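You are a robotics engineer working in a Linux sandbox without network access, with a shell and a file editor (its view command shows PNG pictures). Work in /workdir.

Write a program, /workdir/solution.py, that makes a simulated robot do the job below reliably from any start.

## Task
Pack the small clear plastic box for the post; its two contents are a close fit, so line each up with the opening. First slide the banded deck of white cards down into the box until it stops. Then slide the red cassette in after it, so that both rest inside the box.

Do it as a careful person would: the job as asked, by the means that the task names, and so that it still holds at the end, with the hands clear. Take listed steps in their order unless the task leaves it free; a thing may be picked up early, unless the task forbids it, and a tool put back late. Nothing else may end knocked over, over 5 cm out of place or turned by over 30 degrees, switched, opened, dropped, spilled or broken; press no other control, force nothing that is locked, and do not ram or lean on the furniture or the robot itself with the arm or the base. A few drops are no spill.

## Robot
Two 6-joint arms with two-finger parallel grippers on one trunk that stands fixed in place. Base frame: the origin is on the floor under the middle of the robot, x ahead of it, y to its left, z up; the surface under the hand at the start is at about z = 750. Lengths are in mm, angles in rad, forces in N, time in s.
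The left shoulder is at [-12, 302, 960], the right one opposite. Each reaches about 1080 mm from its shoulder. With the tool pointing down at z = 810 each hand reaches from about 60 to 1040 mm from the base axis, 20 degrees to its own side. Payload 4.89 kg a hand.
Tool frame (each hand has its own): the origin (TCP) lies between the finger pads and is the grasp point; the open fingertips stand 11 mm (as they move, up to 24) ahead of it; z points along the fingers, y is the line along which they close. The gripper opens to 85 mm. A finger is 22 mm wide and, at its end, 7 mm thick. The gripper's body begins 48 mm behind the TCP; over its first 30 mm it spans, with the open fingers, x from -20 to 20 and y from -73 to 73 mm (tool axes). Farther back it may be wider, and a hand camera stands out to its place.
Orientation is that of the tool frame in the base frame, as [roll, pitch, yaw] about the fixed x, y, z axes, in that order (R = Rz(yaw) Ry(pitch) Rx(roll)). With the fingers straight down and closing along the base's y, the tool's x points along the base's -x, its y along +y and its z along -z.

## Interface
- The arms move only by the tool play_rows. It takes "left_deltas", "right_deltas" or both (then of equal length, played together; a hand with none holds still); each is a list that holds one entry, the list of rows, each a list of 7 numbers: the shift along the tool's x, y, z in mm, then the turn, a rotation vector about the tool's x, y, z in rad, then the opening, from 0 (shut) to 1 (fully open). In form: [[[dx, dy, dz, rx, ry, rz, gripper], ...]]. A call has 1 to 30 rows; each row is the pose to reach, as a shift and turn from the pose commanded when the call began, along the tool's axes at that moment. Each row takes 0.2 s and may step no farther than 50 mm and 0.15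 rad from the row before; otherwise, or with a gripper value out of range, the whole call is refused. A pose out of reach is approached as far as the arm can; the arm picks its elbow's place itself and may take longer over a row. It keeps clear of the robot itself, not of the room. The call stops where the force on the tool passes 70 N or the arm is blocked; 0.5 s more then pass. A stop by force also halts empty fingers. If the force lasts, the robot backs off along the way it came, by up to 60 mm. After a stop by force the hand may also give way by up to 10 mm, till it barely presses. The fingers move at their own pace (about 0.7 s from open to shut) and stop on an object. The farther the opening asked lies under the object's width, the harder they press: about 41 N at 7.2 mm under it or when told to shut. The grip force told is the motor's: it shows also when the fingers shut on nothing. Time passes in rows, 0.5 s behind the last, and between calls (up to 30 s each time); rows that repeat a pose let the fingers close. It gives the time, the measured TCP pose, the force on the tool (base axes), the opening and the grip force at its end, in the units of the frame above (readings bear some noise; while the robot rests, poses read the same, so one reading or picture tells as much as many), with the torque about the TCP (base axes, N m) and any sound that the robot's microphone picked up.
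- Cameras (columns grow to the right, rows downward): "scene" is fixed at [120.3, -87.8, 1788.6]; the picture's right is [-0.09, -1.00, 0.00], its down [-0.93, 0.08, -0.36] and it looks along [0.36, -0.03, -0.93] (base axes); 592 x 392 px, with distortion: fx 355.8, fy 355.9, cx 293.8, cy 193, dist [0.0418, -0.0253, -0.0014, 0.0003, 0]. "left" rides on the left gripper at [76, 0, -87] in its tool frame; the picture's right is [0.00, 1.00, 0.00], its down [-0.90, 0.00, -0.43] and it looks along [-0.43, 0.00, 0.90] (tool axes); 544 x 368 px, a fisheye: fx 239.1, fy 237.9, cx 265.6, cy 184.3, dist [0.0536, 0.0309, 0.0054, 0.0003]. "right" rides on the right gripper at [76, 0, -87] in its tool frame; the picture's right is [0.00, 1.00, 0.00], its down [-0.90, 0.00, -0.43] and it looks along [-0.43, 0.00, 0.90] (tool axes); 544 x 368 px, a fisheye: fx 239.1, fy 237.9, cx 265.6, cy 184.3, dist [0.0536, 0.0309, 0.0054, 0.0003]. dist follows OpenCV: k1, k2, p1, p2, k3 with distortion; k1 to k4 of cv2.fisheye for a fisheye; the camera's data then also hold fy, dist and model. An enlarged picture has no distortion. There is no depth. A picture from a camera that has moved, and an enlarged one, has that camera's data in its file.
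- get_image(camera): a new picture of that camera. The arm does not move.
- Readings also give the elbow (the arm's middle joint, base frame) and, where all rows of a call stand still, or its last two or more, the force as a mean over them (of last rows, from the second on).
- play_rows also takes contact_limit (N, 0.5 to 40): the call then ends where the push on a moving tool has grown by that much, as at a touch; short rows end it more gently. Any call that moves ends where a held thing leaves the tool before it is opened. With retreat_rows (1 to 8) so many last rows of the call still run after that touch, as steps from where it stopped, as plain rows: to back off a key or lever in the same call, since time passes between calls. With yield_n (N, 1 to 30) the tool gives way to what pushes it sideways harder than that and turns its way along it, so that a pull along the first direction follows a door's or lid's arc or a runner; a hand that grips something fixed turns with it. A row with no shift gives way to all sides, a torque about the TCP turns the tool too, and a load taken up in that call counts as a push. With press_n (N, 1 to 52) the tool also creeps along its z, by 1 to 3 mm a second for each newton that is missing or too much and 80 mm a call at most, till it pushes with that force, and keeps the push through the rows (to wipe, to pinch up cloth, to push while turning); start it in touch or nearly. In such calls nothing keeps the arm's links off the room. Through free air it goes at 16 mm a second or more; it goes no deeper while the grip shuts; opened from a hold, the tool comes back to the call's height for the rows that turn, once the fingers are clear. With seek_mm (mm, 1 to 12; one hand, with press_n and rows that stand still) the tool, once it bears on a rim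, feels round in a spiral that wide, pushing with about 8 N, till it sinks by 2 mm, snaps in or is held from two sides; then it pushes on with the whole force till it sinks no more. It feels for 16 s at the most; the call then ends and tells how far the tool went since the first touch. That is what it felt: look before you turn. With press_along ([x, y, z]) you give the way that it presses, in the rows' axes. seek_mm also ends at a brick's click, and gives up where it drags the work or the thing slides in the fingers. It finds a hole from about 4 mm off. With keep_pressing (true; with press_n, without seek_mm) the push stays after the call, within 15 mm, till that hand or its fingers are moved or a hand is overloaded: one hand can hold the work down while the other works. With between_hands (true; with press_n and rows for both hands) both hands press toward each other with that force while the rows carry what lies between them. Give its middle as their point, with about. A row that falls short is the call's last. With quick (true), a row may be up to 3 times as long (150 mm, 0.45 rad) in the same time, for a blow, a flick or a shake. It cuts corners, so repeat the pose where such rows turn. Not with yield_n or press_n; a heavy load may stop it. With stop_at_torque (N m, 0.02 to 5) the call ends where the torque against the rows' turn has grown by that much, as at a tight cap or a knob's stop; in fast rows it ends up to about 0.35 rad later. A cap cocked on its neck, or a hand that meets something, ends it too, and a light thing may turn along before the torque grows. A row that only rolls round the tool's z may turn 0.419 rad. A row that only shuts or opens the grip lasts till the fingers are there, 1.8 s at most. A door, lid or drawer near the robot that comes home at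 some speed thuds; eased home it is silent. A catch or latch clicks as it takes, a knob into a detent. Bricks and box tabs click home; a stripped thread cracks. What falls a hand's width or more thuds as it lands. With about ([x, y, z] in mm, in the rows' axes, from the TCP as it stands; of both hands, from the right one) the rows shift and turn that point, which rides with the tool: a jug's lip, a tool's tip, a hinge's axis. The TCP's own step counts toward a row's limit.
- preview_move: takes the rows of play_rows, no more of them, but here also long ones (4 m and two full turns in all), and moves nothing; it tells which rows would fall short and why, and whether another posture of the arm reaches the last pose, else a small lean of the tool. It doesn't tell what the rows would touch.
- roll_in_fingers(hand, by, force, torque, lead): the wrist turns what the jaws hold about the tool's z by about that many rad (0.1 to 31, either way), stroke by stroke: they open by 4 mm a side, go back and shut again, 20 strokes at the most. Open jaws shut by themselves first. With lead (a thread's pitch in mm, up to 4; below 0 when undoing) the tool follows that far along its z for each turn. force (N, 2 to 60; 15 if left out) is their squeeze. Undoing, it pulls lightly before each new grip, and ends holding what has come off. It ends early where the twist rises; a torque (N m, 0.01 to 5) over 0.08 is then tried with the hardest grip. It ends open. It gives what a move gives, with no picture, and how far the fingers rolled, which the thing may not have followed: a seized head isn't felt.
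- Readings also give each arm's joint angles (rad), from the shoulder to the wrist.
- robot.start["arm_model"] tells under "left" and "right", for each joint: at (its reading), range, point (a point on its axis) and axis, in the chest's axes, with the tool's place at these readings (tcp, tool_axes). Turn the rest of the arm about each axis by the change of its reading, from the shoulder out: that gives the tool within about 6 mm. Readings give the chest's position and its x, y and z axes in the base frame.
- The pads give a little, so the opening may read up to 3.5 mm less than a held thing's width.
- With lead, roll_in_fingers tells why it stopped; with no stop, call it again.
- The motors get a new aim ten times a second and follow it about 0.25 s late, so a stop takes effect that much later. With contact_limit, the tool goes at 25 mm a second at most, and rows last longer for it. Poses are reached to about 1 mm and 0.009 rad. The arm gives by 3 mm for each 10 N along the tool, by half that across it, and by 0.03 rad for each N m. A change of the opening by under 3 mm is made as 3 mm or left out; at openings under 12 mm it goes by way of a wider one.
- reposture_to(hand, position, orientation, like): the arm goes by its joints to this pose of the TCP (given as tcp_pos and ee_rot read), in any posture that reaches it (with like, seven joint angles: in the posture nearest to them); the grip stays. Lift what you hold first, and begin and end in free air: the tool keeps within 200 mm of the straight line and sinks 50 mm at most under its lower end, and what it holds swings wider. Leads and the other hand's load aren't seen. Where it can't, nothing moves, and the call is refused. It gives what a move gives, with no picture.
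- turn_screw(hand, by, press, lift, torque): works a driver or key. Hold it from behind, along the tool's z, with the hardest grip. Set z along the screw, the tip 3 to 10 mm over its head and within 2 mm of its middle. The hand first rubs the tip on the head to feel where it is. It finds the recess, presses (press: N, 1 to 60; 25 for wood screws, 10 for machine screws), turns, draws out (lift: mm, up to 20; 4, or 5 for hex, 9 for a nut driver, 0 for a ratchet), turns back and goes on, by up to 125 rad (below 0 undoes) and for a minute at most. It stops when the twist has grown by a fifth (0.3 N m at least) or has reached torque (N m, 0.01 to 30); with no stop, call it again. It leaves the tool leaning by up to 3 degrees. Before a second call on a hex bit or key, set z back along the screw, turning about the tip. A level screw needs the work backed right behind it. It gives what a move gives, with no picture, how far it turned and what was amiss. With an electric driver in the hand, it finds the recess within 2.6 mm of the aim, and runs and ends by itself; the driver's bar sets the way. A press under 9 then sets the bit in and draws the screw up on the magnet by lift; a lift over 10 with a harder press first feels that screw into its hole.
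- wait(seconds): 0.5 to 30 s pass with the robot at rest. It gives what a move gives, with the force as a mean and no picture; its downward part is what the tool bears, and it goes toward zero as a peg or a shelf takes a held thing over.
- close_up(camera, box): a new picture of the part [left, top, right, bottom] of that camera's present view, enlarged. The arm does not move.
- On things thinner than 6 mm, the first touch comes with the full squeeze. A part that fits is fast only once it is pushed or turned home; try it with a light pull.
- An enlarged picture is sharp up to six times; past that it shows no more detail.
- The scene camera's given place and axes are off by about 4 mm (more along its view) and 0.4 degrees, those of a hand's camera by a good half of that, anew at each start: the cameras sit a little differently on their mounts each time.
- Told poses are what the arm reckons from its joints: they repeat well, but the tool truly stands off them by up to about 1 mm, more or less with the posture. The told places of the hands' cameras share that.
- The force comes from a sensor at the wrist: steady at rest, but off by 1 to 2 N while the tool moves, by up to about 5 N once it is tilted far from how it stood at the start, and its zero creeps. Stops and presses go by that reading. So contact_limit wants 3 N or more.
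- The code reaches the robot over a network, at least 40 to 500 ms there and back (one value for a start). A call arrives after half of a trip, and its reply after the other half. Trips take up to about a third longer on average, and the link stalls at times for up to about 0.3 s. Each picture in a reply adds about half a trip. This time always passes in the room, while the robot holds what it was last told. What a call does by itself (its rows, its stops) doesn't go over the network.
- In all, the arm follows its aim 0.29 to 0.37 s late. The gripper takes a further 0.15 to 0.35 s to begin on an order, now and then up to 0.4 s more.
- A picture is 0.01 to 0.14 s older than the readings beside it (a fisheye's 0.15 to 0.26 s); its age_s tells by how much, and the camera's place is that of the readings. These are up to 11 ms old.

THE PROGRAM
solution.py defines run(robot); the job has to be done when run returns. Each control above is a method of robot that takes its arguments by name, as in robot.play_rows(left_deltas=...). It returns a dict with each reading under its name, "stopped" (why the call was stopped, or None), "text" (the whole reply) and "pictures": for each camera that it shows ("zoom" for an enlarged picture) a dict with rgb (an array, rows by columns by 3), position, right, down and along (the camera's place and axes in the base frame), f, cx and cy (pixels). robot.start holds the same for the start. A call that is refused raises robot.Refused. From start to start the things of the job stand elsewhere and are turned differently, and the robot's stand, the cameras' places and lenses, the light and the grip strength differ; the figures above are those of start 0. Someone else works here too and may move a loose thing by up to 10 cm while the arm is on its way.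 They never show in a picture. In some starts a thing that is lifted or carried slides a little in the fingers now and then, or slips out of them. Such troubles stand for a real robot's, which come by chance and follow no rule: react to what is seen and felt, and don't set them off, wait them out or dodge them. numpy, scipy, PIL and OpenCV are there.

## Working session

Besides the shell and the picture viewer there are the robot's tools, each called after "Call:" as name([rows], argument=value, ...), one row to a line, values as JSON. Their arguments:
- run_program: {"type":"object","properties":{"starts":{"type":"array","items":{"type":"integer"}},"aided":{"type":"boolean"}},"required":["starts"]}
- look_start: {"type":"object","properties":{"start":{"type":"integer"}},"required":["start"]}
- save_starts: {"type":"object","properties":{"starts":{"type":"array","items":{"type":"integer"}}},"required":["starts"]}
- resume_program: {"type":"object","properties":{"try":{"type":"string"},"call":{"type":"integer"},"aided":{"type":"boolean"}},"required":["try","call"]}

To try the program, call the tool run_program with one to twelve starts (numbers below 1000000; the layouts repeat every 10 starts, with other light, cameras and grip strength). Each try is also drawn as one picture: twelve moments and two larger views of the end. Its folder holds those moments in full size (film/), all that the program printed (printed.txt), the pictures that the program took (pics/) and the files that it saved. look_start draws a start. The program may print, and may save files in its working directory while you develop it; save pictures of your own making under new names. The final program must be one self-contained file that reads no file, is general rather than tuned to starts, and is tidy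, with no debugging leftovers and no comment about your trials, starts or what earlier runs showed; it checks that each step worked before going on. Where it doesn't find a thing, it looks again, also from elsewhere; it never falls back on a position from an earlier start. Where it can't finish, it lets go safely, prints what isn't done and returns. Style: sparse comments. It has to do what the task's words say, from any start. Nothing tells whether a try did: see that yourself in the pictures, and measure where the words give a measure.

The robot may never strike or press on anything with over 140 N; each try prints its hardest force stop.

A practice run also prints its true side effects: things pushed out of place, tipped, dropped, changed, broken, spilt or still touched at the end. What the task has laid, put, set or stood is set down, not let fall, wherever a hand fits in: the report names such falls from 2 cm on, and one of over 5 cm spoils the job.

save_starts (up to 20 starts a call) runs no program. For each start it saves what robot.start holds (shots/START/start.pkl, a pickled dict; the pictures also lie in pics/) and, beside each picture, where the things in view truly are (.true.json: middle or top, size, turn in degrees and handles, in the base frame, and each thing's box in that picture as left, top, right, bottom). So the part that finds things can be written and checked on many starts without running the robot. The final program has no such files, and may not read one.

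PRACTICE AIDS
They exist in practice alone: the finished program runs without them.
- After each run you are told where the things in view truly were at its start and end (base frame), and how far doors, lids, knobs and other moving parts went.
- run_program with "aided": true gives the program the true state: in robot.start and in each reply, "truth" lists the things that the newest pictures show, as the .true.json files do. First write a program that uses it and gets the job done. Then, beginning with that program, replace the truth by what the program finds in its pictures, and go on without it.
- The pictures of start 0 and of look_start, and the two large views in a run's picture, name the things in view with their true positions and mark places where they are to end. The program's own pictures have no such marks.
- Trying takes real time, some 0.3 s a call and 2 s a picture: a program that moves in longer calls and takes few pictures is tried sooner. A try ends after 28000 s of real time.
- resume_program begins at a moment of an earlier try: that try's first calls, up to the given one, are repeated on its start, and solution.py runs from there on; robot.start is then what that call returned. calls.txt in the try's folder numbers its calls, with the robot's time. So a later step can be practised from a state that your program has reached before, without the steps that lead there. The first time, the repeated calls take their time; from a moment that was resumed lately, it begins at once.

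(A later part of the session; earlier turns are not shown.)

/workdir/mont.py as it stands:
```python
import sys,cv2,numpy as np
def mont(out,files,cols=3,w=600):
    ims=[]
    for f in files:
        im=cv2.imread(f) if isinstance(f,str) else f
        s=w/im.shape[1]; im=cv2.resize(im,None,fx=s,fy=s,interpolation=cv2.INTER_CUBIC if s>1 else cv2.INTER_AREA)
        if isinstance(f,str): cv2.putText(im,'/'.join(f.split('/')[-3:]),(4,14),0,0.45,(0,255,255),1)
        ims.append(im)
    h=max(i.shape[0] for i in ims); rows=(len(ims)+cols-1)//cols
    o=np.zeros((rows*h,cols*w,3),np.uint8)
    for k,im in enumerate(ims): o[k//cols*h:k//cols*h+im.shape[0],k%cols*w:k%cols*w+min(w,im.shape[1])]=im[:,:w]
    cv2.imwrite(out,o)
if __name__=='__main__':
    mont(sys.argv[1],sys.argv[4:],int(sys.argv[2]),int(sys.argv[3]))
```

Call:
run_program(starts=[3,0,13], aided=true)

```text
start 3: the program ran to its end; ended at 163 s after 122 calls; force stops 0; side effects: none; picture: runs/007_start3/film.png
truly, at the start (base frame, mm): banded card deck middle [340.0, -46.0, 755.0], turned 58.0 degrees; clear card box top [762.0, -358.0, 784.0], turned -110.0 degrees; cassette middle [489.0, -179.0, 755.0], turned -112.0 degrees; fourth octave d key middle [628.0, 11.0, 799.0], turned to -0.0 degrees (shut 0.0, open 3.0); fourth octave e key middle [627.0, -15.0, 799.0], turned to -0.0 degrees (shut 0.0, open 3.0); fourth octave c key middle [626.0, 37.0, 799.0], turned to -0.0 degrees (shut 0.0, open 3.0); fourth octave f key middle [626.0, -35.0, 799.0], turned to -0.0 degrees (shut 0.0, open 3.0); third octave b key middle [624.0, 57.0, 799.0], turned to -0.0 degrees (shut 0.0, open 3.0); fourth octave d sharp key middle [659.0, -3.0, 804.0], turned to -0.0 degrees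 (shut 0.0, open 3.0); fourth octave c sharp key middle [659.0, 26.0, 804.0], turned to -0.0 degrees (shut 0.0, open 3.0); fourth octave g key middle [628.0, -60.0, 799.0], turned to -0.0 degrees (shut 0.0, open 3.0); third octave a key middle [625.0, 82.0, 799.0], turned to -0.0 degrees (shut 0.0, open 3.0); fourth octave f sharp key middle [660.0, -45.0, 804.0], turned to -0.0 degrees (shut 0.0, open 3.0); third octave a sharp key middle [658.0, 68.0, 804.0], turned to -0.0 degrees (shut 0.0, open 3.0); fourth octave a key middle [629.0, -86.0, 799.0], turned to -0.0 degrees (shut 0.0, open 3.0); third octave g key middle [625.0, 108.0, 799.0], turned to -0.0 degrees (shut 0.0, open 3.0)
truly, at the end (base frame, mm): banded card deck middle [372.0, -99.0, 755.0], turned 55.0 degrees; clear card box top [762.0, -358.0, 784.0], turned -110.0 degrees; cassette middle [491.0, -180.0, 755.0], turned -112.0 degrees; fifth octave c key middle [637.0, -133.0, 799.0], turned to -0.0 degrees (shut 0.0, open 3.0); fourth octave b key middle [628.0, -111.0, 799.0], turned to -0.0 degrees (shut 0.0, open 3.0); fourth octave a key middle [629.0, -86.0, 799.0], turned to -0.0 degrees (shut 0.0, open 3.0); mug middle [595.0, -380.0, 803.0], turned 110.0 degrees; fourth octave a sharp key middle [662.0, -100.0, 804.0], turned to -0.0 degrees (shut 0.0, open 3.0); fourth octave g key middle [628.0, -60.0, 799.0], turned to -0.0 degrees (shut 0.0, open 3.0); fourth octave g sharp key middle [661.0, -72.0, 804.0], turned to -0.0 degrees (shut 0.0, open 3.0); coaster middle [595.0, -380.0, 753.0], turned -90.0 degrees; fourth octave f key middle [626.0, -35.0, 799.0], turned to -0.0 degrees (shut 0.0, open 3.0); fourth octave f sharp key middle [660.0, -45.0, 804.0], turned to -0.0 degrees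 (shut 0.0, open 3.0); fourth octave e key middle [627.0, -15.0, 799.0], turned to -0.0 degrees (shut 0.0, open 3.0); first octave b key middle [617.0, 392.0, 799.0], turned to -0.0 degrees (shut 0.0, open 3.0); first octave a key middle [618.0, 417.0, 799.0], turned to -0.0 degrees (shut 0.0, open 3.0)
truly, parts that move: fourth octave d key turns from 0 (shut) to 3 (open) degrees: -0 at the start, -0 to -0 on the way, -0 at the end; fourth octave e key turns from 0 (shut) to 3 (open) degrees: -0 at the start, -0 to -0 on the way, -0 at the end; fourth octave c key turns from 0 (shut) to 3 (open) degrees: -0 at the start, -0 to -0 on the way, -0 at the end; fourth octave f key turns from 0 (shut) to 3 (open) degrees: -0 at the start, -0 to -0 on the way, -0 at the end; third octave b key turns from 0 (shut) to 3 (open) degrees: -0 at the start, -0 to -0 on the way, -0 at the end; fourth octave d sharp key turns from 0 (shut) to 3 (open) degrees: -0 at the start, -0 to -0 on the way, -0 at the end; fourth octave c sharp key turns from 0 (shut) to 3 (open) degrees: -0 at the start, -0 to -0 on the way, -0 at the end; fourth octave g key turns from 0 (shut) to 3 (open) degrees: -0 at the start, -0 to -0 on the way, -0 at the end

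start 0: the program ran to its end; ended at 129 s after 119 calls; force stops 0; side effects: none; picture: runs/007_start0/film.png
truly, at the start (base frame, mm): banded card deck middle [343.0, 55.0, 755.0], turned -24.0 degrees; clear card box top [762.0, -358.0, 784.0], turned -110.0 degrees; cassette middle [430.0, -417.0, 755.0], turned 29.0 degrees; fourth octave f key middle [626.0, -35.0, 799.0], turned to -0.0 degrees (shut 0.0, open 3.0); fourth octave g key middle [628.0, -60.0, 799.0], turned to -0.0 degrees (shut 0.0, open 3.0); fourth octave e key middle [627.0, -15.0, 799.0], turned to -0.0 degrees (shut 0.0, open 3.0); fourth octave a key middle [629.0, -86.0, 799.0], turned to -0.0 degrees (shut 0.0, open 3.0); fourth octave d key middle [628.0, 11.0, 799.0], turned to -0.0 degrees (shut 0.0, open 3.0); fourth octave f sharp key middle [660.0, -45.0, 804.0], turned to -0.0 degrees (shut 0.0, open 3.0); fourth octave d sharp key middle [659.0, -3.0, 804.0], turned to -0.0 degrees (shut 0.0, open 3.0); fourth octave g sharp key middle [661.0, -72.0, 804.0], turned to -0.0 degrees (shut 0.0, open 3.0); fourth octave b key middle [628.0, -111.0, 799.0], turned to -0.0 degrees (shut 0.0, open 3.0); fourth octave c key middle [626.0, 37.0, 799.0], turned to -0.0 degrees (shut 0.0, open 3.0); fourth octave a sharp key middle [662.0, -100.0, 804.0], turned to -0.0 degrees (shut 0.0, open 3.0); fourth octave c sharp key middle [659.0, 26.0, 804.0], turned to -0.0 degrees (shut 0.0, open 3.0); third octave b key middle [624.0, 57.0, 799.0], turned to -0.0 degrees (shut 0.0, open 3.0)
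truly, at the end (base frame, mm): banded card deck middle [405.0, 49.0, 755.0], turned -24.0 degrees; clear card box top [762.0, -358.0, 784.0], turned -110.0 degrees; cassette middle [433.0, -420.0, 755.0], turned 29.0 degrees; mug middle [595.0, -380.0, 803.0], turned 110.0 degrees; coaster middle [595.0, -380.0, 753.0], turned -90.0 degrees; sticky notes middle [610.0, -520.0, 755.0], turned -82.0 degrees; first octave b key middle [617.0, 392.0, 799.0], turned to -0.0 degrees (shut 0.0, open 3.0); first octave a key middle [618.0, 417.0, 799.0], turned to -0.0 degrees (shut 0.0, open 3.0); second octave c key middle [619.0, 373.0, 799.0], turned to -0.0 degrees (shut 0.0, open 3.0); first octave g key middle [618.0, 443.0, 799.0], turned to -0.0 degrees (shut 0.0, open 3.0); second octave d key middle [621.0, 347.0, 799.0], turned to -0.0 degrees (shut 0.0, open 3.0); first octave f key middle [616.0, 469.0, 799.0], turned to -0.0 degrees (shut 0.0, open 3.0); second octave e key middle [620.0, 320.0, 799.0], turned to -0.0 degrees (shut 0.0, open 3.0); first octave e key middle [617.0, 488.0, 799.0], turned to -0.0 degrees (shut 0.0, open 3.0); first octave a sharp key middle [651.0, 404.0, 804.0], turned to -0.0 degrees (shut 0.0, open 3.0); second octave f key middle [619.0, 301.0, 799.0], turned to -0.0 degrees (shut 0.0, open 3.0)
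truly, parts that move: fourth octave f key turns from 0 (shut) to 3 (open) degrees: -0 at the start, -0 to -0 on the way, -0 at the end; fourth octave g key turns from 0 (shut) to 3 (open) degrees: -0 at the start, -0 to -0 on the way, -0 at the end; fourth octave e key turns from 0 (shut) to 3 (open) degrees: -0 at the start, -0 to -0 on the way, -0 at the end; fourth octave a key turns from 0 (shut) to 3 (open) degrees: -0 at the start, -0 to -0 on the way, -0 at the end; fourth octave d key turns from 0 (shut) to 3 (open) degrees: -0 at the start, -0 to -0 on the way, -0 at the end; fourth octave f sharp key turns from 0 (shut) to 3 (open) degrees: -0 at the start, -0 to -0 on the way, -0 at the end; fourth octave d sharp key turns from 0 (shut) to 3 (open) degrees: -0 at the start, -0 to -0 on the way, -0 at the end; fourth octave g sharp key turns from 0 (shut) to 3 (open) degrees: -0 at the start, -0 to -0 on the way, -0 at the end

start 13: the program ran to its end; ended at 159 s after 120 calls; force stops 0; side effects: none; picture: runs/007_start13/film.png
truly, at the start (base frame, mm): banded card deck middle [340.0, -46.0, 755.0], turned 58.0 degrees; clear card box top [762.0, -358.0, 784.0], turned -110.0 degrees; cassette middle [489.0, -179.0, 755.0], turned -112.0 degrees; mug middle [595.0, -380.0, 803.0], turned 110.0 degrees; third octave b key middle [624.0, 57.0, 799.0], turned to -0.0 degrees (shut 0.0, open 3.0); fourth octave c key middle [626.0, 37.0, 799.0], turned to -0.0 degrees (shut 0.0, open 3.0); third octave a key middle [625.0, 82.0, 799.0], turned to -0.0 degrees (shut 0.0, open 3.0); fourth octave d key middle [628.0, 11.0, 799.0], turned to -0.0 degrees (shut 0.0, open 3.0); third octave g key middle [625.0, 108.0,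 799.0], turned to -0.0 degrees (shut 0.0, open 3.0); third octave a sharp key middle [658.0, 68.0, 804.0], turned to -0.0 degrees (shut 0.0, open 3.0); fourth octave c sharp key middle [659.0, 26.0, 804.0], turned to -0.0 degrees (shut 0.0, open 3.0); third octave g sharp key middle [657.0, 96.0, 804.0], turned to -0.0 degrees (shut 0.0, open 3.0); fourth octave e key middle [627.0, -15.0, 799.0], turned to -0.0 degrees (shut 0.0, open 3.0); third octave f key middle [623.0, 133.0, 799.0], turned to -0.0 degrees (shut 0.0, open 3.0); fourth octave d sharp key middle [659.0, -3.0, 804.0], turned to -0.0 degrees (shut 0.0, open 3.0); third octave f sharp key middle [657.0, 123.0, 804.0], turned to -0.0 degrees (shut 0.0, open 3.0)
truly, at the end (base frame, mm): banded card deck middle [331.0, -61.0, 755.0], turned 63.0 degrees; clear card box top [762.0, -358.0, 784.0], turned -110.0 degrees; cassette middle [489.0, -178.0, 755.0], turned -112.0 degrees; fifth octave c key middle [637.0, -133.0, 799.0], turned to -0.0 degrees (shut 0.0, open 3.0); fourth octave b key middle [628.0, -111.0, 799.0], turned to -0.0 degrees (shut 0.0, open 3.0); fourth octave a key middle [629.0, -86.0, 799.0], turned to -0.0 degrees (shut 0.0, open 3.0); fourth octave a sharp key middle [662.0, -100.0, 804.0], turned to -0.0 degrees (shut 0.0, open 3.0); mug middle [595.0, -380.0, 803.0], turned 110.0 degrees; fourth octave g key middle [628.0, -60.0, 799.0], turned to -0.0 degrees (shut 0.0, open 3.0); fourth octave g sharp key middle [661.0, -72.0, 804.0], turned to -0.0 degrees (shut 0.0, open 3.0); fourth octave f key middle [626.0, -35.0, 799.0], turned to -0.0 degrees (shut 0.0, open 3.0); coaster middle [595.0, -380.0, 753.0], turned -90.0 degrees; fourth octave f sharp key middle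 [660.0, -45.0, 804.0], turned to -0.0 degrees (shut 0.0, open 3.0); fourth octave e key middle [627.0, -15.0, 799.0], turned to -0.0 degrees (shut 0.0, open 3.0); first octave b key middle [617.0, 392.0, 799.0], turned to -0.0 degrees (shut 0.0, open 3.0); first octave a key middle [618.0, 417.0, 799.0], turned to -0.0 degrees (shut 0.0, open 3.0)
truly, parts that move: third octave b key turns from 0 (shut) to 3 (open) degrees: -0 at the start, -0 to -0 on the way, -0 at the end; fourth octave c key turns from 0 (shut) to 3 (open) degrees: -0 at the start, -0 to -0 on the way, -0 at the end; third octave a key turns from 0 (shut) to 3 (open) degrees: -0 at the start, -0 to -0 on the way, -0 at the end; fourth octave d key turns from 0 (shut) to 3 (open) degrees: -0 at the start, -0 to -0 on the way, -0 at the end; third octave g key turns from 0 (shut) to 3 (open) degrees: -0 at the start, -0 to -0 on the way, -0 at the end; third octave a sharp key turns from 0 (shut) to 3 (open) degrees: -0 at the start, -0 to -0 on the way, -0 at the end; fourth octave c sharp key turns from 0 (shut) to 3 (open) degrees: -0 at the start, -0 to -0 on the way, -0 at the end; third octave g sharp key turns from 0 (shut) to 3 (open) degrees: -0 at the start, -0 to -0 on the way, -0 at the end
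```

```bash
cd /workdir; for s in 3 0 13; do echo == $s; cut -c1-170 runs/007_start$s/log.txt | awk '/^[bc]/{printf "\n%s |",$0;next} /LOST/{printf "\n%s",$0;next} {gsub(/ +/," "); printf "%s |",substr($0,1,44)}'; echo; done
```

```text
== 3

banded card deck 10 58.0 40.4 16.9 | 18.5 [-40.47 -0.13 19.68] 3 58.0 40.6 | 20.5 [-40.2 -0.79 19.6 ] 3 58.0 40.6 | 22.5 [-40.86 -0.25 20. ] 3 58.0 41.1 | 24.7 [-40.89 -1.5 20.76] 3 58.0 40.4 |
cassette 10 63.6 40.6 44.1 | 45.8 [-39.65 0.05 16.5 ] 0 63.6 40.5 | 47.8 [-40.02 -0.67 17.7 ] 0 63.6 40.9 | 49.7 [-39.94 -0.49 16.3 ] 0 63.6 41.3 | 51.9 [-39.73 -0.73 17. ] 0 63.6 40.9 |
banded card deck 50 58.0 40.3 71.9 | 73.5 [ 0.74 -0.22 16. ] 0 58.0 40.9 |
    LOST time_s: 75.7 stopped in row 2 (right hand): the held thing left the tool; the commanded pose is now the measured one [ 58.6  40.  119.1] {'name': 'banded card deck', 'centre': [371 |
cassette 50 63.6 41.1 92.3 | 93.9 [ 0.26 -0.23 14.9 ] 1 63.6 40.7 | 95.9 [ 0. -0.02 15.5 ] 1 63.6 41.3 | 97.9 [ 0.07 0.38 15.2 ] 0 63.6 40.3 | 100.1 [-0.52 -0.56 15.5 ] 1 63.6 40.7 |
banded card deck 10 58.0 40.5 119.7 | 121.5 [-40.04 -0.78 17.14] 1 58.0 40.5 | 123.6 [-39.91 -0.7 16.88] 1 58.0 40.6 | 125.5 [-40.82 -0.65 17.18] 0 58.0 40.4 | 127.7 [-40.71 -0.28 16.52] 0 58.0 41.0 |
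cassette 10 63.6 40.4 147.6 | 149.2 [-40.5 -0.73 20.12] 4 63.6 41.0 | 151.2 [-40.83 0.11 20.6 ] 4 63.6 40.8 | 153.1 [-40.72 0.34 20.98] 4 63.6 40.5 | 155.4 [-39.54 -0.78 22.95] 6 63.6 41.1 |
== 0

banded card deck 10 58.0 41.2 14.7 | 16.0 [-40.51 0.18 17.82] 1 58.0 40.1 |
    LOST time_s: 17.4 stopped in row 2 (right hand): the held thing left the tool; the commanded pose is now the measured one [ 60.94  39.93 120.  ] {'name': 'banded card deck', 'centre': [395 |
cassette 10 63.5 39.9 32.1 | 33.5 [-40.17 -0.63 16.7 ] 0 63.5 40.8 | 34.7 [-39.85 -0.72 16.2 ] 1 63.5 40.2 | 36.0 [-40. -1.03 16.82] 0 63.5 40.5 | 37.5 [-39. -1.01 17.28] 0 63.5 39.9 |
banded card deck 50 58.0 40.6 54.6 | 56.1 [ 0.74 0.41 15.5 ] 0 58.0 40.2 | 57.4 [ 0.25 0.3 16.3 ] 0 58.0 40.5 |
    LOST time_s: 59.2 stopped in row 2 (right hand): the held thing left the tool; the commanded pose is now the measured one [  0.5   0.2 120. ] {'name': 'banded card deck', 'centre': [404 |
cassette 50 63.5 40.5 73.5 | 74.8 [ 0.04 -1.06 20.2 ] 1 63.5 40.9 | 76.2 [ 0.15 -1.28 20.3 ] 1 63.5 40.5 | 77.5 [ 0.51 -0.69 19.9 ] 1 63.5 40.9 | 79.0 [-0.01 -1.04 20.3 ] 1 63.5 40.7 |
banded card deck 10 58.0 40.7 95.8 | 97.1 [-41.02 0.41 17. ] 0 58.0 40.5 | 98.4 [-40.8 0.78 16.96] 0 58.0 40.8 | 99.8 [-40.61 0.14 18. ] 0 58.0 40.8 | 101.5 [-40.75 0.14 17.16] 0 58.0 40.2 |
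cassette 10 63.5 41.0 118.3 | 119.8 [-40.63 -0.34 16. ] 0 63.5 40.1 | 121.1 [-41.11 -0.8 16.4 ] 1 63.5 41.0 | 122.4 [-40.74 -0.88 18.4 ] 3 63.5 40.5 | 123.8 [-41.22 -0.5 19.38] 4 63.5 40.4 |
== 13

banded card deck 10 58.0 29.6 16.4 | 17.9 [-40.4 -0.13 17.22] 1 58.0 29.8 | 19.9 [-38.87 -0.04 17.7 ] 0 58.0 29.3 | 22.0 [-39.05 0.15 17.52] 0 58.0 29.3 | 24.2 [-39.41 0.13 17.2 ] 0 58.0 30.0 |
cassette 10 63.6 29.6 44.0 | 45.6 [-39.94 -0.11 16.52] 0 63.6 29.5 | 47.8 [-39.9 -0.17 17. ] 0 63.6 29.7 | 49.8 [-40.5 0.08 16.62] 0 63.6 29.7 | 51.9 [-40.2 -0.49 16.94] 0 63.6 29.3 |
banded card deck 50 58.0 29.9 71.1 | 72.9 [-0.34 -0.34 15.6 ] 1 58.0 30.1 | 74.9 [-0.11 0.25 15.6 ] 0 58.0 30.6 | 76.8 [-0.6 -0.41 15. ] 0 58.0 30.2 | 78.9 [-0.59 0.53 15.5 ] 0 58.0 30.2 |
cassette 50 63.6 29.5 98.1 | 99.8 [-0.06 0.14 15.1 ] 0 63.6 30.1 | 101.7 [ 0.65 0.29 15.5 ] 0 63.6 30.1 | 103.7 [-0.6 -0.4 14.8] 0 63.6 29.8 | 105.7 [ 0.39 0.19 15.4 ] 0 63.6 29.6 |
banded card deck 10 58.0 29.3 125.4 |
    LOST time_s: 127.2 stopped in row 3 (right hand): the held thing left the tool; the commanded pose is now the measured one [  0.8   -0.18 119.6 ] {'name': 'banded card deck', 'centre': [331 |
cassette 10 63.6 29.8 143.6 | 145.2 [-40.32 -0.22 15.9 ] 0 63.6 30.5 | 147.2 [-39.39 -0.59 16.6 ] 0 63.6 29.8 | 149.1 [-39.82 0.13 16.48] 0 63.6 29.8 | 151.2 [-39.63 0.06 16.68] 0 63.6 29.3 |
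```

```bash
cd /workdir; mkdir -p src; cat > src/core.py <<'E'
import numpy as np
import cv2
from scipy.spatial.transform import Rotation as Rot

UP = np.array([0., 0., 1.])
FLIP = np.diag([-1., 1., -1.])
UPPER_ARM, FOREARM, WRIST_SIDE, WRIST_LINK, TOOL = 425., 392., 127., 100., 242.


def unit(v):
    return v / np.linalg.norm(v)


def turn(axis, angle):
    return Rot.from_euler(axis, angle).as_matrix()


def wrap(a):
    return (a + np.pi) % (2 * np.pi) - np.pi


def tool_rot(yaw, pitch=0., roll=0.):
    """Fingers down; tool -x heads along yaw and dips by pitch."""
    return Rot.from_euler('ZYX', [yaw, pitch, roll]).as_matrix() @ FLIP


def tool_angles(R):
    return Rot.from_matrix(R @ FLIP).as_euler('ZYX')


def tip_ahead(gap):
    return np.interp(gap, [0, 26, 51, 60, 65, 73, 85], [24.5, 23.7, 21., 19.2, 17.9, 15.6, 11.2])


class Stopped(Exception):
    pass


class Arm:
    def __init__(self, robot, name):
        self.robot, self.name = robot, name
        self.side = 1. if name == 'right' else -1.
        self.base = np.add(robot.start['chest position'], robot.start['arm_model'][name]['point'][0])
        self.now = robot.start
        self.opening = min(1., self.gap / 85.)

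    @property
    def p(self):
        return np.array(self.now[self.name + '_tcp_pos'], float)

    @property
    def R(self):
        return Rot.from_euler('xyz', self.now[self.name + '_ee_rot']).as_matrix()

    @property
    def gap(self):
        return self.now[self.name + '_finger_gap']

    def posture(self, p, R):
        w = p - TOOL * R[:, 2] - self.base
        r = max(np.hypot(*w[:2]), WRIST_SIDE + 1)
        heading = np.arctan2(w[1], w[0]) - self.side * np.arcsin(WRIST_SIDE / r)
        ahead = np.array([np.cos(heading), np.sin(heading), 0.])
        left = np.cross(UP, ahead)
        link = unit(np.cross(R[:, 2], left))
        wrist = w - WRIST_LINK * link - self.side * WRIST_SIDE * left
        roll = np.arctan2(link @ R[:, 1], -link @ R[:, 0])
        return dict(heading=heading, span=np.linalg.norm(wrist), out=wrist @ ahead, roll=roll, wrist=wrist + self.base)

    def reaches(self, p, R, spare=0.):
        s = self.posture(p, R)
        return s['span'] < UPPER_ARM + FOREARM - 5 - spare and s['out'] > 60 and s['span'] > 135 and abs(s['roll']) < 2.98

    def angles(self, p, R):
        a, s = tool_angles(R), self.posture(p, R)
        a[0] += 2 * np.pi * np.round((s['heading'] + s['roll'] - a[0]) / (2 * np.pi))
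        return a

    def play(self, poses, **options):
        while poses:
            p0, R0 = self.p, self.R
            rows = []
            for p, R in poses[:30]:
                spin = Rot.from_matrix(R0.T @ R).as_rotvec()
                if np.linalg.norm(spin) > 2.9:
                    break
                rows.append([*map(float, R0.T @ (p - p0)), *map(float, spin), float(self.opening)])
            poses = poses[len(rows):]
            self.now = self.robot.play_rows(**{self.name + '_deltas': [rows]}, **options)
            if self.now['stopped']:
                return self.now['stopped']

    def line(self, start, end, step, spin=0.13):
        a0, a1 = self.angles(*start), self.angles(*end)
        n = int(np.ceil(max(np.linalg.norm(end[0] - start[0]) / step, np.linalg.norm(a1 - a0) / spin, 1)))
        return [(start[0] + (end[0] - start[0]) * t, tool_rot(*(a0 + (a1 - a0) * t))) for t in np.arange(1, n + 1) / n]

    def go(self, *stops, step=40., rest=1):
        poses, last = [], (self.p, self.R)
        for stop in stops:
            poses += self.line(last, stop, step)
            last = stop
        why = self.play(poses + [last] * rest)
        if why:
            raise Stopped(why)
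E
cat src/core.py > solution.py; cat >> solution.py <<'E'
import pickle
def run(robot):
    R,L=Arm(robot,'right'),Arm(robot,'left')
    T={}; data=[]
    def note(r):
        for t in r['truth']:
            if t['name'] in('cassette','banded card deck') or (t['name']=='clear card box' and 'top' in t): T[t['name']]=t
    def shot(tag,cam,box=None):
        r=robot.get_image(camera=cam) if box is None else robot.close_up(camera=cam,box=box)
        note(r); pic=list(r['pictures'].values())[0]
        data.append(dict(tag=tag,cam=cam,box=box,pic=pic,truth=dict(T),p=R.p,R=R.R,gap=R.gap))
    note(robot.start)
    log=open('log.txt','w')
    L.go((np.array([430,430,1080.]),tool_rot(0)))
    R.go((np.array([430,-330,1080.]),tool_rot(0)))
    shot('scene','scene'); shot('survey','left'); shot('survey','right')
    for b in ([0,0,310,205],[282,0,592,205],[0,187,310,392],[282,187,592,392]): shot('tile','scene',b)
    bx=T['clear card box']; C=np.array([*bx['top'][:2],821.]); yaw=np.radians(bx['yaw'])
    def view(tag,p,Q,box,high=960):
        s=R.posture(p,Q)
        if not R.reaches(p,Q): print('skip',tag,p,s,file=log); return
        R.go((np.array([*R.p[:2],max(high,R.p[2])]),R.R),(np.array([*p[:2],max(high,p[2])]),Q),(p,Q)) if high else R.go((p,Q))
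        j=R.now['right_joint angles']; print(tag,(R.p-p).round(1),np.round([s['heading'],j[0],s['roll'],j[6],s['span']],3),file=log)
        shot(tag,'right',box)
    if C[0]<900:
        for k,a in enumerate((yaw,yaw+np.pi/2,yaw+np.pi)): view('box',C+[0,0,75],tool_rot(a),[116,40,416,300],960 if k==0 else 0)
        Q=tool_rot(yaw+np.pi,0.42); u=np.array([np.cos(yaw),np.sin(yaw),0])
        view('box',C-u*40+[0,0,60],Q,[116,40,416,300],0)
        view('box',C+u*25+[0,0,60],Q,[116,40,416,300],0)
    else:
        for k,a in enumerate((-0.3,0.05,0.3)): view('box',C+[-60,-60*a,75],tool_rot(a,-0.6),[116,40,416,300],960 if k==0 else 0)
    for name in('banded card deck','cassette'):
        for k,z in enumerate((930,850,800)):
            t=T[name]; c=np.array([*t['centre'][:2],z]); a=np.radians(t['yaw'])
            opts=[(c-np.array([np.cos(b),np.sin(b),0])*(40 if k==2 else 0),tool_rot(b)) for b in(a,a+np.pi)]
            opts=[o for o in opts if R.reaches(*o)]
            if not opts: print('skip',name,z,file=log); continue
            o=max(opts,key=lambda o:(o[0]+o[1][:,0]*100)[1] if c[1]<-300 else -(o[0]+o[1][:,0]*100)[0])
            view(name,*o,[96,20,436,330] if k else None,960 if k==0 else 0)
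    R.go((R.p+[0,0,100],R.R))
    for d in data: d['pic']=dict(d['pic']); d['pic']['rgb']=np.array(d['pic']['rgb'])
    pickle.dump(data,open('data.pkl','wb')); log.close()
E
python3 - <<'E'
import sys,pickle; sys.path.insert(0,'src')
from core import *
class Rb: pass
r=Rb(); r.start=pickle.load(open('shots/0/start.pkl','rb'))
for n in('left','right'):
    a=Arm(r,n); print(a.base,a.posture(a.p,a.R),a.angles(a.p,a.R))
print(tool_rot(0,0.4).round(2))
print(a.posture(np.array([772.4,-332.1,838]),Rot.from_euler('xyz',[-3.14,-0.297,1.224]).as_matrix()),a.angles(np.array([772.4,-332.1,838]),Rot.from_euler('xyz',[-3.14,-0.297,1.224]).as_matrix()))
E
```

```text
[ 59.9 420.  960.1] {'heading': np.float64(-0.5547669176091876), 'span': np.float64(666.4231945455596), 'out': np.float64(566.4483689769581), 'roll': np.float64(-0.5551743011818892), 'wrist': array([ 541.39427698,  121.62604679, 1311.17850904])} [ 0.00040735  0.         -0.00040735]
[  59.9 -420.   960.1] {'heading': np.float64(-0.31922717828313224), 'span': np.float64(361.41600173002445), 'out': np.float64(210.4435791909152), 'roll': np.float64(-0.3196340975022184), 'wrist': array([ 259.71159887, -486.0441139 , 1253.92822581])} [ 0.00040735 -0.002       0.00059265]
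[[-0.92  0.   -0.39]
 [ 0.    1.    0.  ]
 [ 0.39  0.   -0.92]]
{'heading': np.float64(-0.15463783265089304), 'span': np.float64(586.6985026929967), 'out': np.float64(577.4733481906851), 'roll': np.float64(1.7710550978221329), 'wrist': array([ 630.48257667, -508.94375229, 1063.73235591])} [ 4.36559265e+00  2.97000000e-01 -1.59265359e-03]
```

```bash
cd /workdir; sed -i "s/s\['heading'\] + s\['roll'\] - a\[0\]/s['heading'] - s['roll'] - a[0]/; s/425., 392., 127., 100., 242./425., 392., 134., 100., 242./" src/core.py solution.py; grep -n "134\.\|s\['heading'\] -" solution.py
```

```text
7:UPPER_ARM, FOREARM, WRIST_SIDE, WRIST_LINK, TOOL = 425., 392., 134., 100., 242.
76:        a[0] += 2 * np.pi * np.round((s['heading'] - s['roll'] - a[0]) / (2 * np.pi))
```

Call:
run_program(starts=[24,25], aided=true)

```text
start 24: the program ran to its end; ended at 49 s after 32 calls; force stops 0; side effects: none; picture: runs/008_start24/film.png
truly, at the start (base frame, mm): banded card deck middle [467.0, -94.0, 755.0], turned 167.0 degrees; clear card box top [762.0, -358.0, 784.0], turned -110.0 degrees; cassette middle [344.0, -490.0, 755.0], turned -93.0 degrees; fourth octave f key middle [626.0, -35.0, 799.0], turned to -0.0 degrees (shut 0.0, open 3.0); fourth octave e key middle [627.0, -15.0, 799.0], turned to -0.0 degrees (shut 0.0, open 3.0); fourth octave g key middle [628.0, -60.0, 799.0], turned to -0.0 degrees (shut 0.0, open 3.0); fourth octave d key middle [628.0, 11.0, 799.0], turned to -0.0 degrees (shut 0.0, open 3.0); fourth octave a key middle [629.0, -86.0, 799.0], turned to -0.0 degrees (shut 0.0, open 3.0); fourth octave c key middle [626.0, 37.0, 799.0], turned to -0.0 degrees (shut 0.0, open 3.0); fourth octave b key middle [628.0,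 -111.0, 799.0], turned to -0.0 degrees (shut 0.0, open 3.0); third octave b key middle [624.0, 56.0, 799.0], turned to -0.0 degrees (shut 0.0, open 3.0); fourth octave f sharp key middle [660.0, -45.0, 804.0], turned to -0.0 degrees (shut 0.0, open 3.0); fourth octave d sharp key middle [659.0, -3.0, 804.0], turned to -0.0 degrees (shut 0.0, open 3.0); fourth octave g sharp key middle [661.0, -72.0, 804.0], turned to -0.0 degrees (shut 0.0, open 3.0); fourth octave c sharp key middle [659.0, 26.0, 804.0], turned to -0.0 degrees (shut 0.0, open 3.0); third octave a key middle [625.0, 82.0, 799.0], turned to -0.0 degrees (shut 0.0, open 3.0)
truly, at the end (base frame, mm): banded card deck middle [467.0, -94.0, 755.0], turned 167.0 degrees; clear card box top [762.0, -358.0, 784.0], turned -110.0 degrees; cassette middle [344.0, -490.0, 755.0], turned -93.0 degrees; mug middle [595.0, -380.0, 803.0], turned 110.0 degrees; coaster middle [595.0, -380.0, 753.0], turned -90.0 degrees; sticky notes middle [610.0, -520.0, 755.0], turned -82.0 degrees; first octave g key middle [618.0, 443.0, 799.0], turned to -0.0 degrees (shut 0.0, open 3.0); first octave a key middle [618.0, 417.0, 799.0], turned to -0.0 degrees (shut 0.0, open 3.0); first octave f key middle [616.0, 469.0, 799.0], turned to -0.0 degrees (shut 0.0, open 3.0); first octave b key middle [617.0, 392.0, 799.0], turned to -0.0 degrees (shut 0.0, open 3.0); first octave e key middle [617.0, 488.0, 799.0], turned to -0.0 degrees (shut 0.0, open 3.0); second octave c key middle [619.0, 373.0, 799.0], turned to -0.0 degrees (shut 0.0, open 3.0); first octave d key middle [617.0, 514.0, 799.0], turned to -0.0 degrees (shut 0.0, open 3.0); second octave d key middle [621.0, 346.0, 799.0], turned to -0.0 degrees (shut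 0.0, open 3.0); volume slider middle [605.0, 573.0, 813.0], slid to 22.0 (shut 0.0, open 44.0); first octave g sharp key middle [650.0, 431.0, 804.0], turned to -0.0 degrees (shut 0.0, open 3.0)
truly, parts that move: fourth octave f key turns from 0 (shut) to 3 (open) degrees: -0 at the start, -0 to -0 on the way, -0 at the end; fourth octave e key turns from 0 (shut) to 3 (open) degrees: -0 at the start, -0 to -0 on the way, -0 at the end; fourth octave g key turns from 0 (shut) to 3 (open) degrees: -0 at the start, -0 to -0 on the way, -0 at the end; fourth octave d key turns from 0 (shut) to 3 (open) degrees: -0 at the start, -0 to -0 on the way, -0 at the end; fourth octave a key turns from 0 (shut) to 3 (open) degrees: -0 at the start, -0 to -0 on the way, -0 at the end; fourth octave c key turns from 0 (shut) to 3 (open) degrees: -0 at the start, -0 to -0 on the way, -0 at the end; fourth octave b key turns from 0 (shut) to 3 (open) degrees: -0 at the start, -0 to -0 on the way, -0 at the end; third octave b key turns from 0 (shut) to 3 (open) degrees: -0 at the start, -0 to -0 on the way, -0 at the end

start 25: the program ran to its end; ended at 27 s after 26 calls; force stops 0; side effects: none; picture: runs/008_start25/film.png
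truly, at the start (base frame, mm): banded card deck middle [783.0, 128.0, 755.0], turned 2.0 degrees; clear card box top [1062.0, -358.0, 784.0], turned -110.0 degrees; cassette middle [619.0, -390.0, 755.0], turned -66.0 degrees
truly, at the end (base frame, mm): banded card deck middle [783.0, 128.0, 755.0], turned 2.0 degrees; clear card box top [1062.0, -358.0, 784.0], turned -110.0 degrees; cassette middle [619.0, -390.0, 755.0], turned -66.0 degrees; mug middle [895.0, -380.0, 803.0], turned 110.0 degrees; coaster middle [895.0, -380.0, 753.0], turned -90.0 degrees; sticky notes middle [910.0, -520.0, 755.0], turned -82.0 degrees; fifth octave c key middle [937.0, -133.0, 799.0], turned to -0.0 degrees (shut 0.0, open 3.0); fourth octave b key middle [928.0, -111.0, 799.0], turned to -0.0 degrees (shut 0.0, open 3.0); fourth octave a key middle [929.0, -86.0, 799.0], turned to -0.0 degrees (shut 0.0, open 3.0); fourth octave g key middle [928.0, -60.0, 799.0], turned to -0.0 degrees (shut 0.0, open 3.0); fourth octave a sharp key middle [962.0, -100.0, 804.0], turned to -0.0 degrees (shut 0.0, open 3.0)
truly, parts that move: laptop lid turns from 0 (shut) to 110 (open) degrees: -0 at the start, -0 to -0 on the way, -0 at the end; notebook cover turns from 0 (shut) to 178 (open) degrees: -0 at the start, -0 to -0 on the way, -0 at the end; fifth octave c key turns from 0 (shut) to 3 (open) degrees: -0 at the start, -0 to -0 on the way, -0 at the end; third octave f key turns from 0 (shut) to 3 (open) degrees: -0 at the start, -0 to -0 on the way, -0 at the end; third octave e key turns from 0 (shut) to 3 (open) degrees: -0 at the start, -0 to -0 on the way, -0 at the end; third octave g key turns from 0 (shut) to 3 (open) degrees: -0 at the start, -0 to -0 on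 the way, -0 at the end; third octave a key turns from 0 (shut) to 3 (open) degrees: -0 at the start, -0 to -0 on the way, -0 at the end; third octave d key turns from 0 (shut) to 3 (open) degrees: -0 at the start, -0 to -0 on the way, -0 at the end
```

```bash
cd /workdir; cut -c1-150 runs/008_start24/log.txt runs/008_start25/log.txt; python3 - <<'E'
import pickle,cv2
from mont import mont
for s in(24,25):
    D=pickle.load(open(f'runs/008_start{s}/data.pkl','rb'))
    if s==24:
        for d in D: print(d['tag'],d['box'],d['pic']['rgb'].shape,d['pic']['f'],d['pic']['cx'],d['pic']['cy'])
    mont(f'pics/m{s}.png',[d['pic']['rgb'][...,::-1].copy() for d in D if d['tag']!='tile'],5,380)
E
```

```text
box [0.5 1.  0.8] [-1.04000e-01 -1.05000e-01  1.81600e+00  1.81500e+00  6.17979e+02]
box [-0.2 -0.2  0.1] [-1.04000e-01 -1.03000e-01  2.45000e-01  2.44000e-01  6.17979e+02]
box [-0.1 -0.2  0.2] [-1.04000e-01 -1.05000e-01 -1.32500e+00 -1.32300e+00  6.17979e+02]
box [ 0.3  0.2 -0.6] [ 7.70000e-02  7.90000e-02 -1.11000e+00 -1.10800e+00  6.82598e+02]
box [-0.  -0.3  0.4] [-4.00000e-03 -3.00000e-03 -1.19600e+00 -1.19700e+00  6.47022e+02]
banded card deck [ 0.4  0.5 -0.2] [4.1500e-01 4.1400e-01 6.4200e-01 6.4600e-01 4.5594e+02]
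banded card deck [ 0.3 -0.5 -0.1] [4.15000e-01 4.15000e-01 6.42000e-01 6.41000e-01 4.24727e+02]
banded card deck [-0.5  0.3  0.6] [  0.465   0.466   0.692   0.689 387.797]
cassette [-1.2  0.4 -0.3] [ -0.718  -0.717   0.905   0.909 265.49 ]
cassette [0.4 0.4 0.4] [ -0.718  -0.712   0.905   0.913 207.358]
cassette [-0.2 -0.1  0.4] [ -0.59   -0.595   1.033   1.025 174.896]
box [ 0.   0.8 -1.1] [-1.70000e-02 -1.60000e-02  2.36000e-01  2.30000e-01  7.30431e+02]
box [-0.8 -0.1  0.7] [-1.02000e-01 -1.01000e-01 -1.26000e-01 -1.20000e-01  7.17816e+02]
box [ 0.5 -0.2 -0.3] [-1.61000e-01 -1.62000e-01 -3.89000e-01 -3.87000e-01  7.20105e+02]
skip banded card deck 930
banded card deck [-1.5 -0.4 -1.1] [5.00000e-01 5.01000e-01 4.65000e-01 4.68000e-01 8.08317e+02]
banded card deck [0.6 0.2 0.6] [5.21000e-01 5.20000e-01 4.86000e-01 4.85000e-01 7.69084e+02]
cassette [ 0.3 -0.4  0.7] [-1.8800e-01 -1.8800e-01  9.6400e-01  9.6000e-01  4.9174e+02]
cassette [ 0.1  0.4 -0.5] [-1.8800e-01 -1.8700e-01  9.6400e-01  9.6700e-01  4.6293e+02]
cassette [0.8 0.3 0.3] [-1.25000e-01 -1.26000e-01  1.02700e+00  1.02300e+00  4.38062e+02]
scene None (392, 592, 3) 404.1 293.8 193.0
survey None (368, 544, 3) 239.1 265.6 184.3
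survey None (368, 544, 3) 239.1 265.6 184.3
tile [0, 0, 310, 205] (393, 592, 3) 780.6 560.0 369.0
tile [282, 0, 592, 205] (393, 592, 3) 780.6 23.7 369.0
tile [0, 187, 310, 392] (393, 592, 3) 778.4 559.3 11.5
tile [282, 187, 592, 392] (393, 592, 3) 778.4 24.5 11.5
box [116, 40, 416, 300] (544, 544, 3) 347.1 270.9 302.0
box [116, 40, 416, 300] (544, 544, 3) 347.1 270.9 302.0
box [116, 40, 416, 300] (544, 544, 3) 347.1 270.9 302.0
box [116, 40, 416, 300] (544, 544, 3) 347.1 270.9 302.0
box [116, 40, 416, 300] (544, 544, 3) 347.1 270.9 302.0
banded card deck None (368, 544, 3) 239.1 265.6 184.3
banded card deck [96, 20, 436, 330] (544, 544, 3) 286.0 270.9 290.4
banded card deck [96, 20, 436, 330] (544, 544, 3) 286.0 270.9 290.4
cassette None (368, 544, 3) 239.1 265.6 184.3
cassette [96, 20, 436, 330] (544, 544, 3) 286.0 270.9 290.4
cassette [96, 20, 436, 330] (544, 544, 3) 286.0 270.9 290.4
```

View /workdir/pics/m24.png

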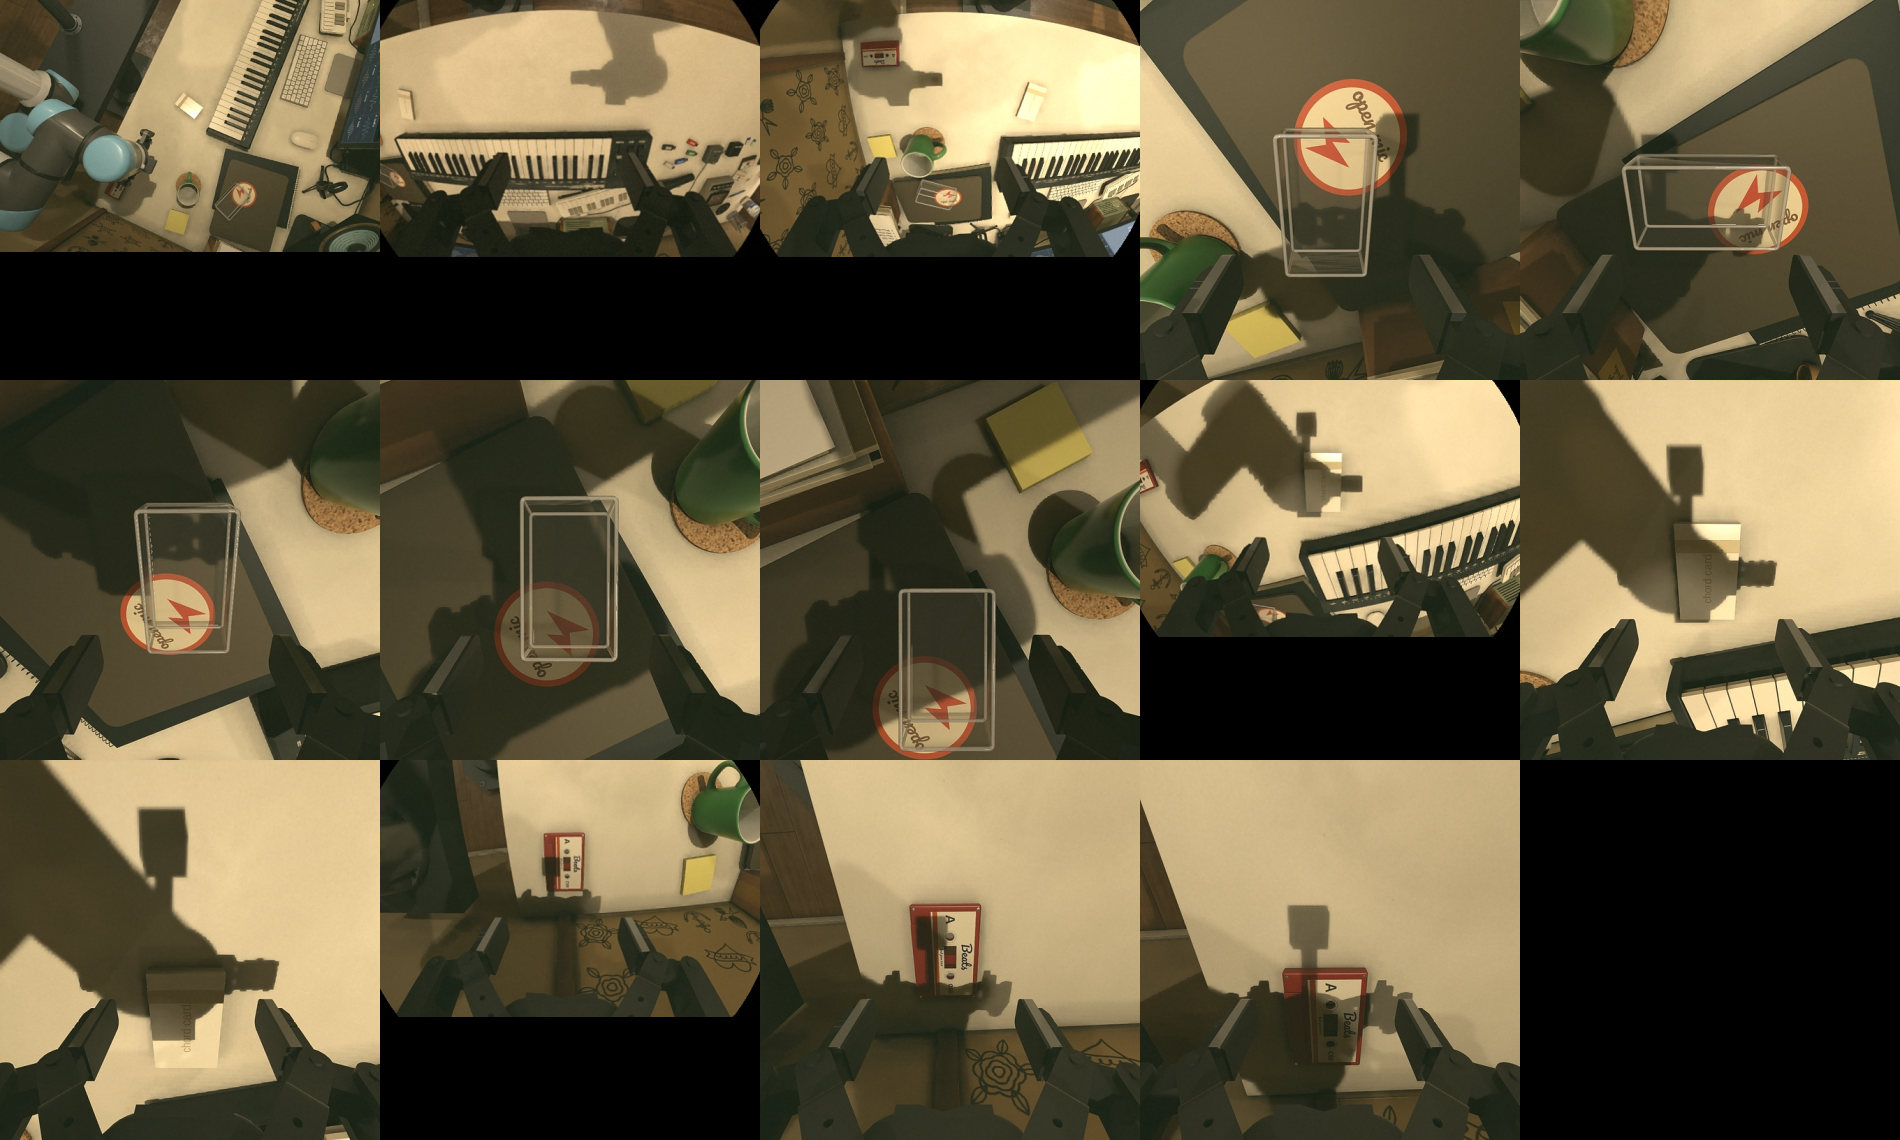

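```bash
cd /workdir; cat > src/view.py <<'E'


class View:
    """A picture with its camera; mount = (shift, spin) corrects the camera's told place."""

    def __init__(self, pic, mount=None):
        self.rgb = np.asarray(pic['rgb'])
        self.told = np.array(pic['position'], float), Rot.from_matrix(np.array([pic['right'], pic['down'], pic['along']], float).T).as_matrix()
        self.focal = np.array([pic['f'], pic.get('fy', pic['f'])])
        self.centre = np.array([pic['cx'], pic['cy']])
        self.model, self.dist = pic.get('model'), pic.get('dist')
        self.remount(np.zeros(6) if mount is None else mount)

    def remount(self, mount):
        self.p = self.told[0] + self.told[1] @ mount[:3]
        self.R = self.told[1] @ Rot.from_rotvec(mount[3:]).as_matrix()

    def project(self, points):
        q = (points - self.p) @ self.R
        if self.model == 'fisheye':
            r = np.maximum(np.hypot(q[..., 0], q[..., 1]), 1e-9)
            t = np.minimum(np.arctan2(r, q[..., 2]), 1.5)
            xy = q[..., :2] * (t * np.polyval([*self.dist[::-1], 1], t * t) / r)[..., None]
        else:
            xy = q[..., :2] / np.maximum(q[..., 2:], 1.)
            if self.model == 'radial':
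                k1, k2, p1, p2, k3 = self.dist
                x, y = xy[..., 0], xy[..., 1]
                r2 = x * x + y * y
                k = np.polyval([k3, k2, k1, 1], np.minimum(r2, 1.3))
                xy = np.stack([x * k + 2 * p1 * x * y + p2 * (r2 + 2 * x * x), y * k + p1 * (r2 + 2 * y * y) + 2 * p2 * x * y], -1)
        return xy * self.focal + self.centre

    def frame(self, points, margin=4):
        uv = self.project(points)
        h, w = self.rgb.shape[:2]
        lo = np.clip(np.floor(uv.min(0)) - margin, 0, [w - 24, h - 24])
        hi = np.clip(np.ceil(uv.max(0)) + margin, lo + 24, [w, h])
        return [int(v) for v in (*lo, *hi)]


def corners(size):
    return np.array([[x, y, z] for z in (1, -1) for x, y in ((1, 1), (-1, 1), (-1, -1), (1, -1))]) * np.divide(size, 2)
E
cat src/core.py src/view.py > solution.py; cat >> solution.py <<'E'
import pickle
def run(robot):
    R,L=Arm(robot,'right'),Arm(robot,'left')
    T={}; data=[]
    V0=View(robot.start['pictures']['right']); cp,cR=R.R.T@(V0.p-R.p),R.R.T@V0.R
    def note(r):
        for t in r['truth']:
            if t['name'] in('cassette','banded card deck') or (t['name']=='clear card box' and 'top' in t): T[t['name']]=t
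    def shot(tag,cam,box=None):
        if isinstance(box,np.ndarray):
            if cam=='right': V0.p,V0.R=R.p+R.R@cp,R.R@cR; box=V0.frame(box)
            else: box=View(robot.start['pictures']['scene']).frame(box)
        r=robot.get_image(camera=cam) if box is None else robot.close_up(camera=cam,box=box)
        note(r); pic=list(r['pictures'].values())[0]
        data.append(dict(tag=tag,cam=cam,box=box,pic=pic,truth=dict(T),p=R.p,R=R.R,gap=R.gap))
    note(robot.start)
    L.go((np.array([430,430,1080.]),tool_rot(0)))
    R.go((np.array([430,-330,1080.]),tool_rot(0)))
    shot('scene','scene'); shot('survey','left'); shot('survey','right')
    for b in ([0,0,310,205],[282,0,592,205],[0,187,310,392],[282,187,592,392]): shot('tile','scene',b)
    for b in ([60,0,290,230],[250,0,480,230]): shot('htile','right',b)
    bx=T['clear card box']; C=np.array([*bx['top'][:2],821.]); yaw=np.radians(bx['yaw'])
    cb=C-[0,0,20]+corners([135,90,45])@turn('z',yaw).T
    shot('scenebox','scene',C+corners([200,200,40]))
    def view(tag,p,Q,box,high=960):
        if not R.reaches(p,Q): return
        R.go((np.array([*R.p[:2],max(high,R.p[2])]),R.R),(np.array([*p[:2],max(high,p[2])]),Q),(p,Q),rest=2) if high else R.go((p,Q),rest=2)
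        shot(tag,'right',box)
    if C[0]<900:
        for k,a in enumerate((yaw,yaw+np.pi/2,yaw+np.pi)): view('box',C+[0,0,55],tool_rot(a),cb,960 if k==0 else 0)
        Q=tool_rot(yaw+np.pi,0.42); u=np.array([np.cos(yaw),np.sin(yaw),0])
        view('box',C-u*40+[0,0,50],Q,cb,0)
        view('box',C+u*25+[0,0,60],Q,cb,0)
        view('box',C+[0,0,130],tool_rot(yaw+np.pi),cb,0)
    else:
        for k,a in enumerate((-0.3,0.05,0.3)): view('box',C+[-60,-60*a,75],tool_rot(a,-0.6),cb,960 if k==0 else 0)
    for name in('banded card deck','cassette'):
        for k,z in enumerate((900,830,795)):
            t=T[name]; c=np.array([*t['centre'][:2],z]); a=np.radians(t['yaw'])
            opts=[(c-np.array([np.cos(b),np.sin(b),0])*(40 if k==2 else 0),tool_rot(b+(0.5 if k==0 else 0))) for b in(a,a+np.pi)]
            opts=[o for o in opts if R.reaches(*o)]
            if not opts: continue
            o=max(opts,key=lambda o:(o[0]+o[1][:,0]*100)[1] if c[1]<-300 else -(o[0]+o[1][:,0]*100)[0])
            view(name,*o,np.array(t['centre'])+corners([140,100,12] if k else [300,300,10])@turn('z',a).T,960 if k==0 else 0)
    R.go((R.p+[0,0,100],R.R))
    for g in(0.7,0):
        R.opening=g; R.go((R.p,R.R),rest=5); shot('fingers','right',[150,160,380,368])
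    for d in data: d['pic']=dict(d['pic']); d['pic']['rgb']=np.array(d['pic']['rgb'])
    pickle.dump(data,open('data.pkl','wb'))
E
```

```text
(no output)
```

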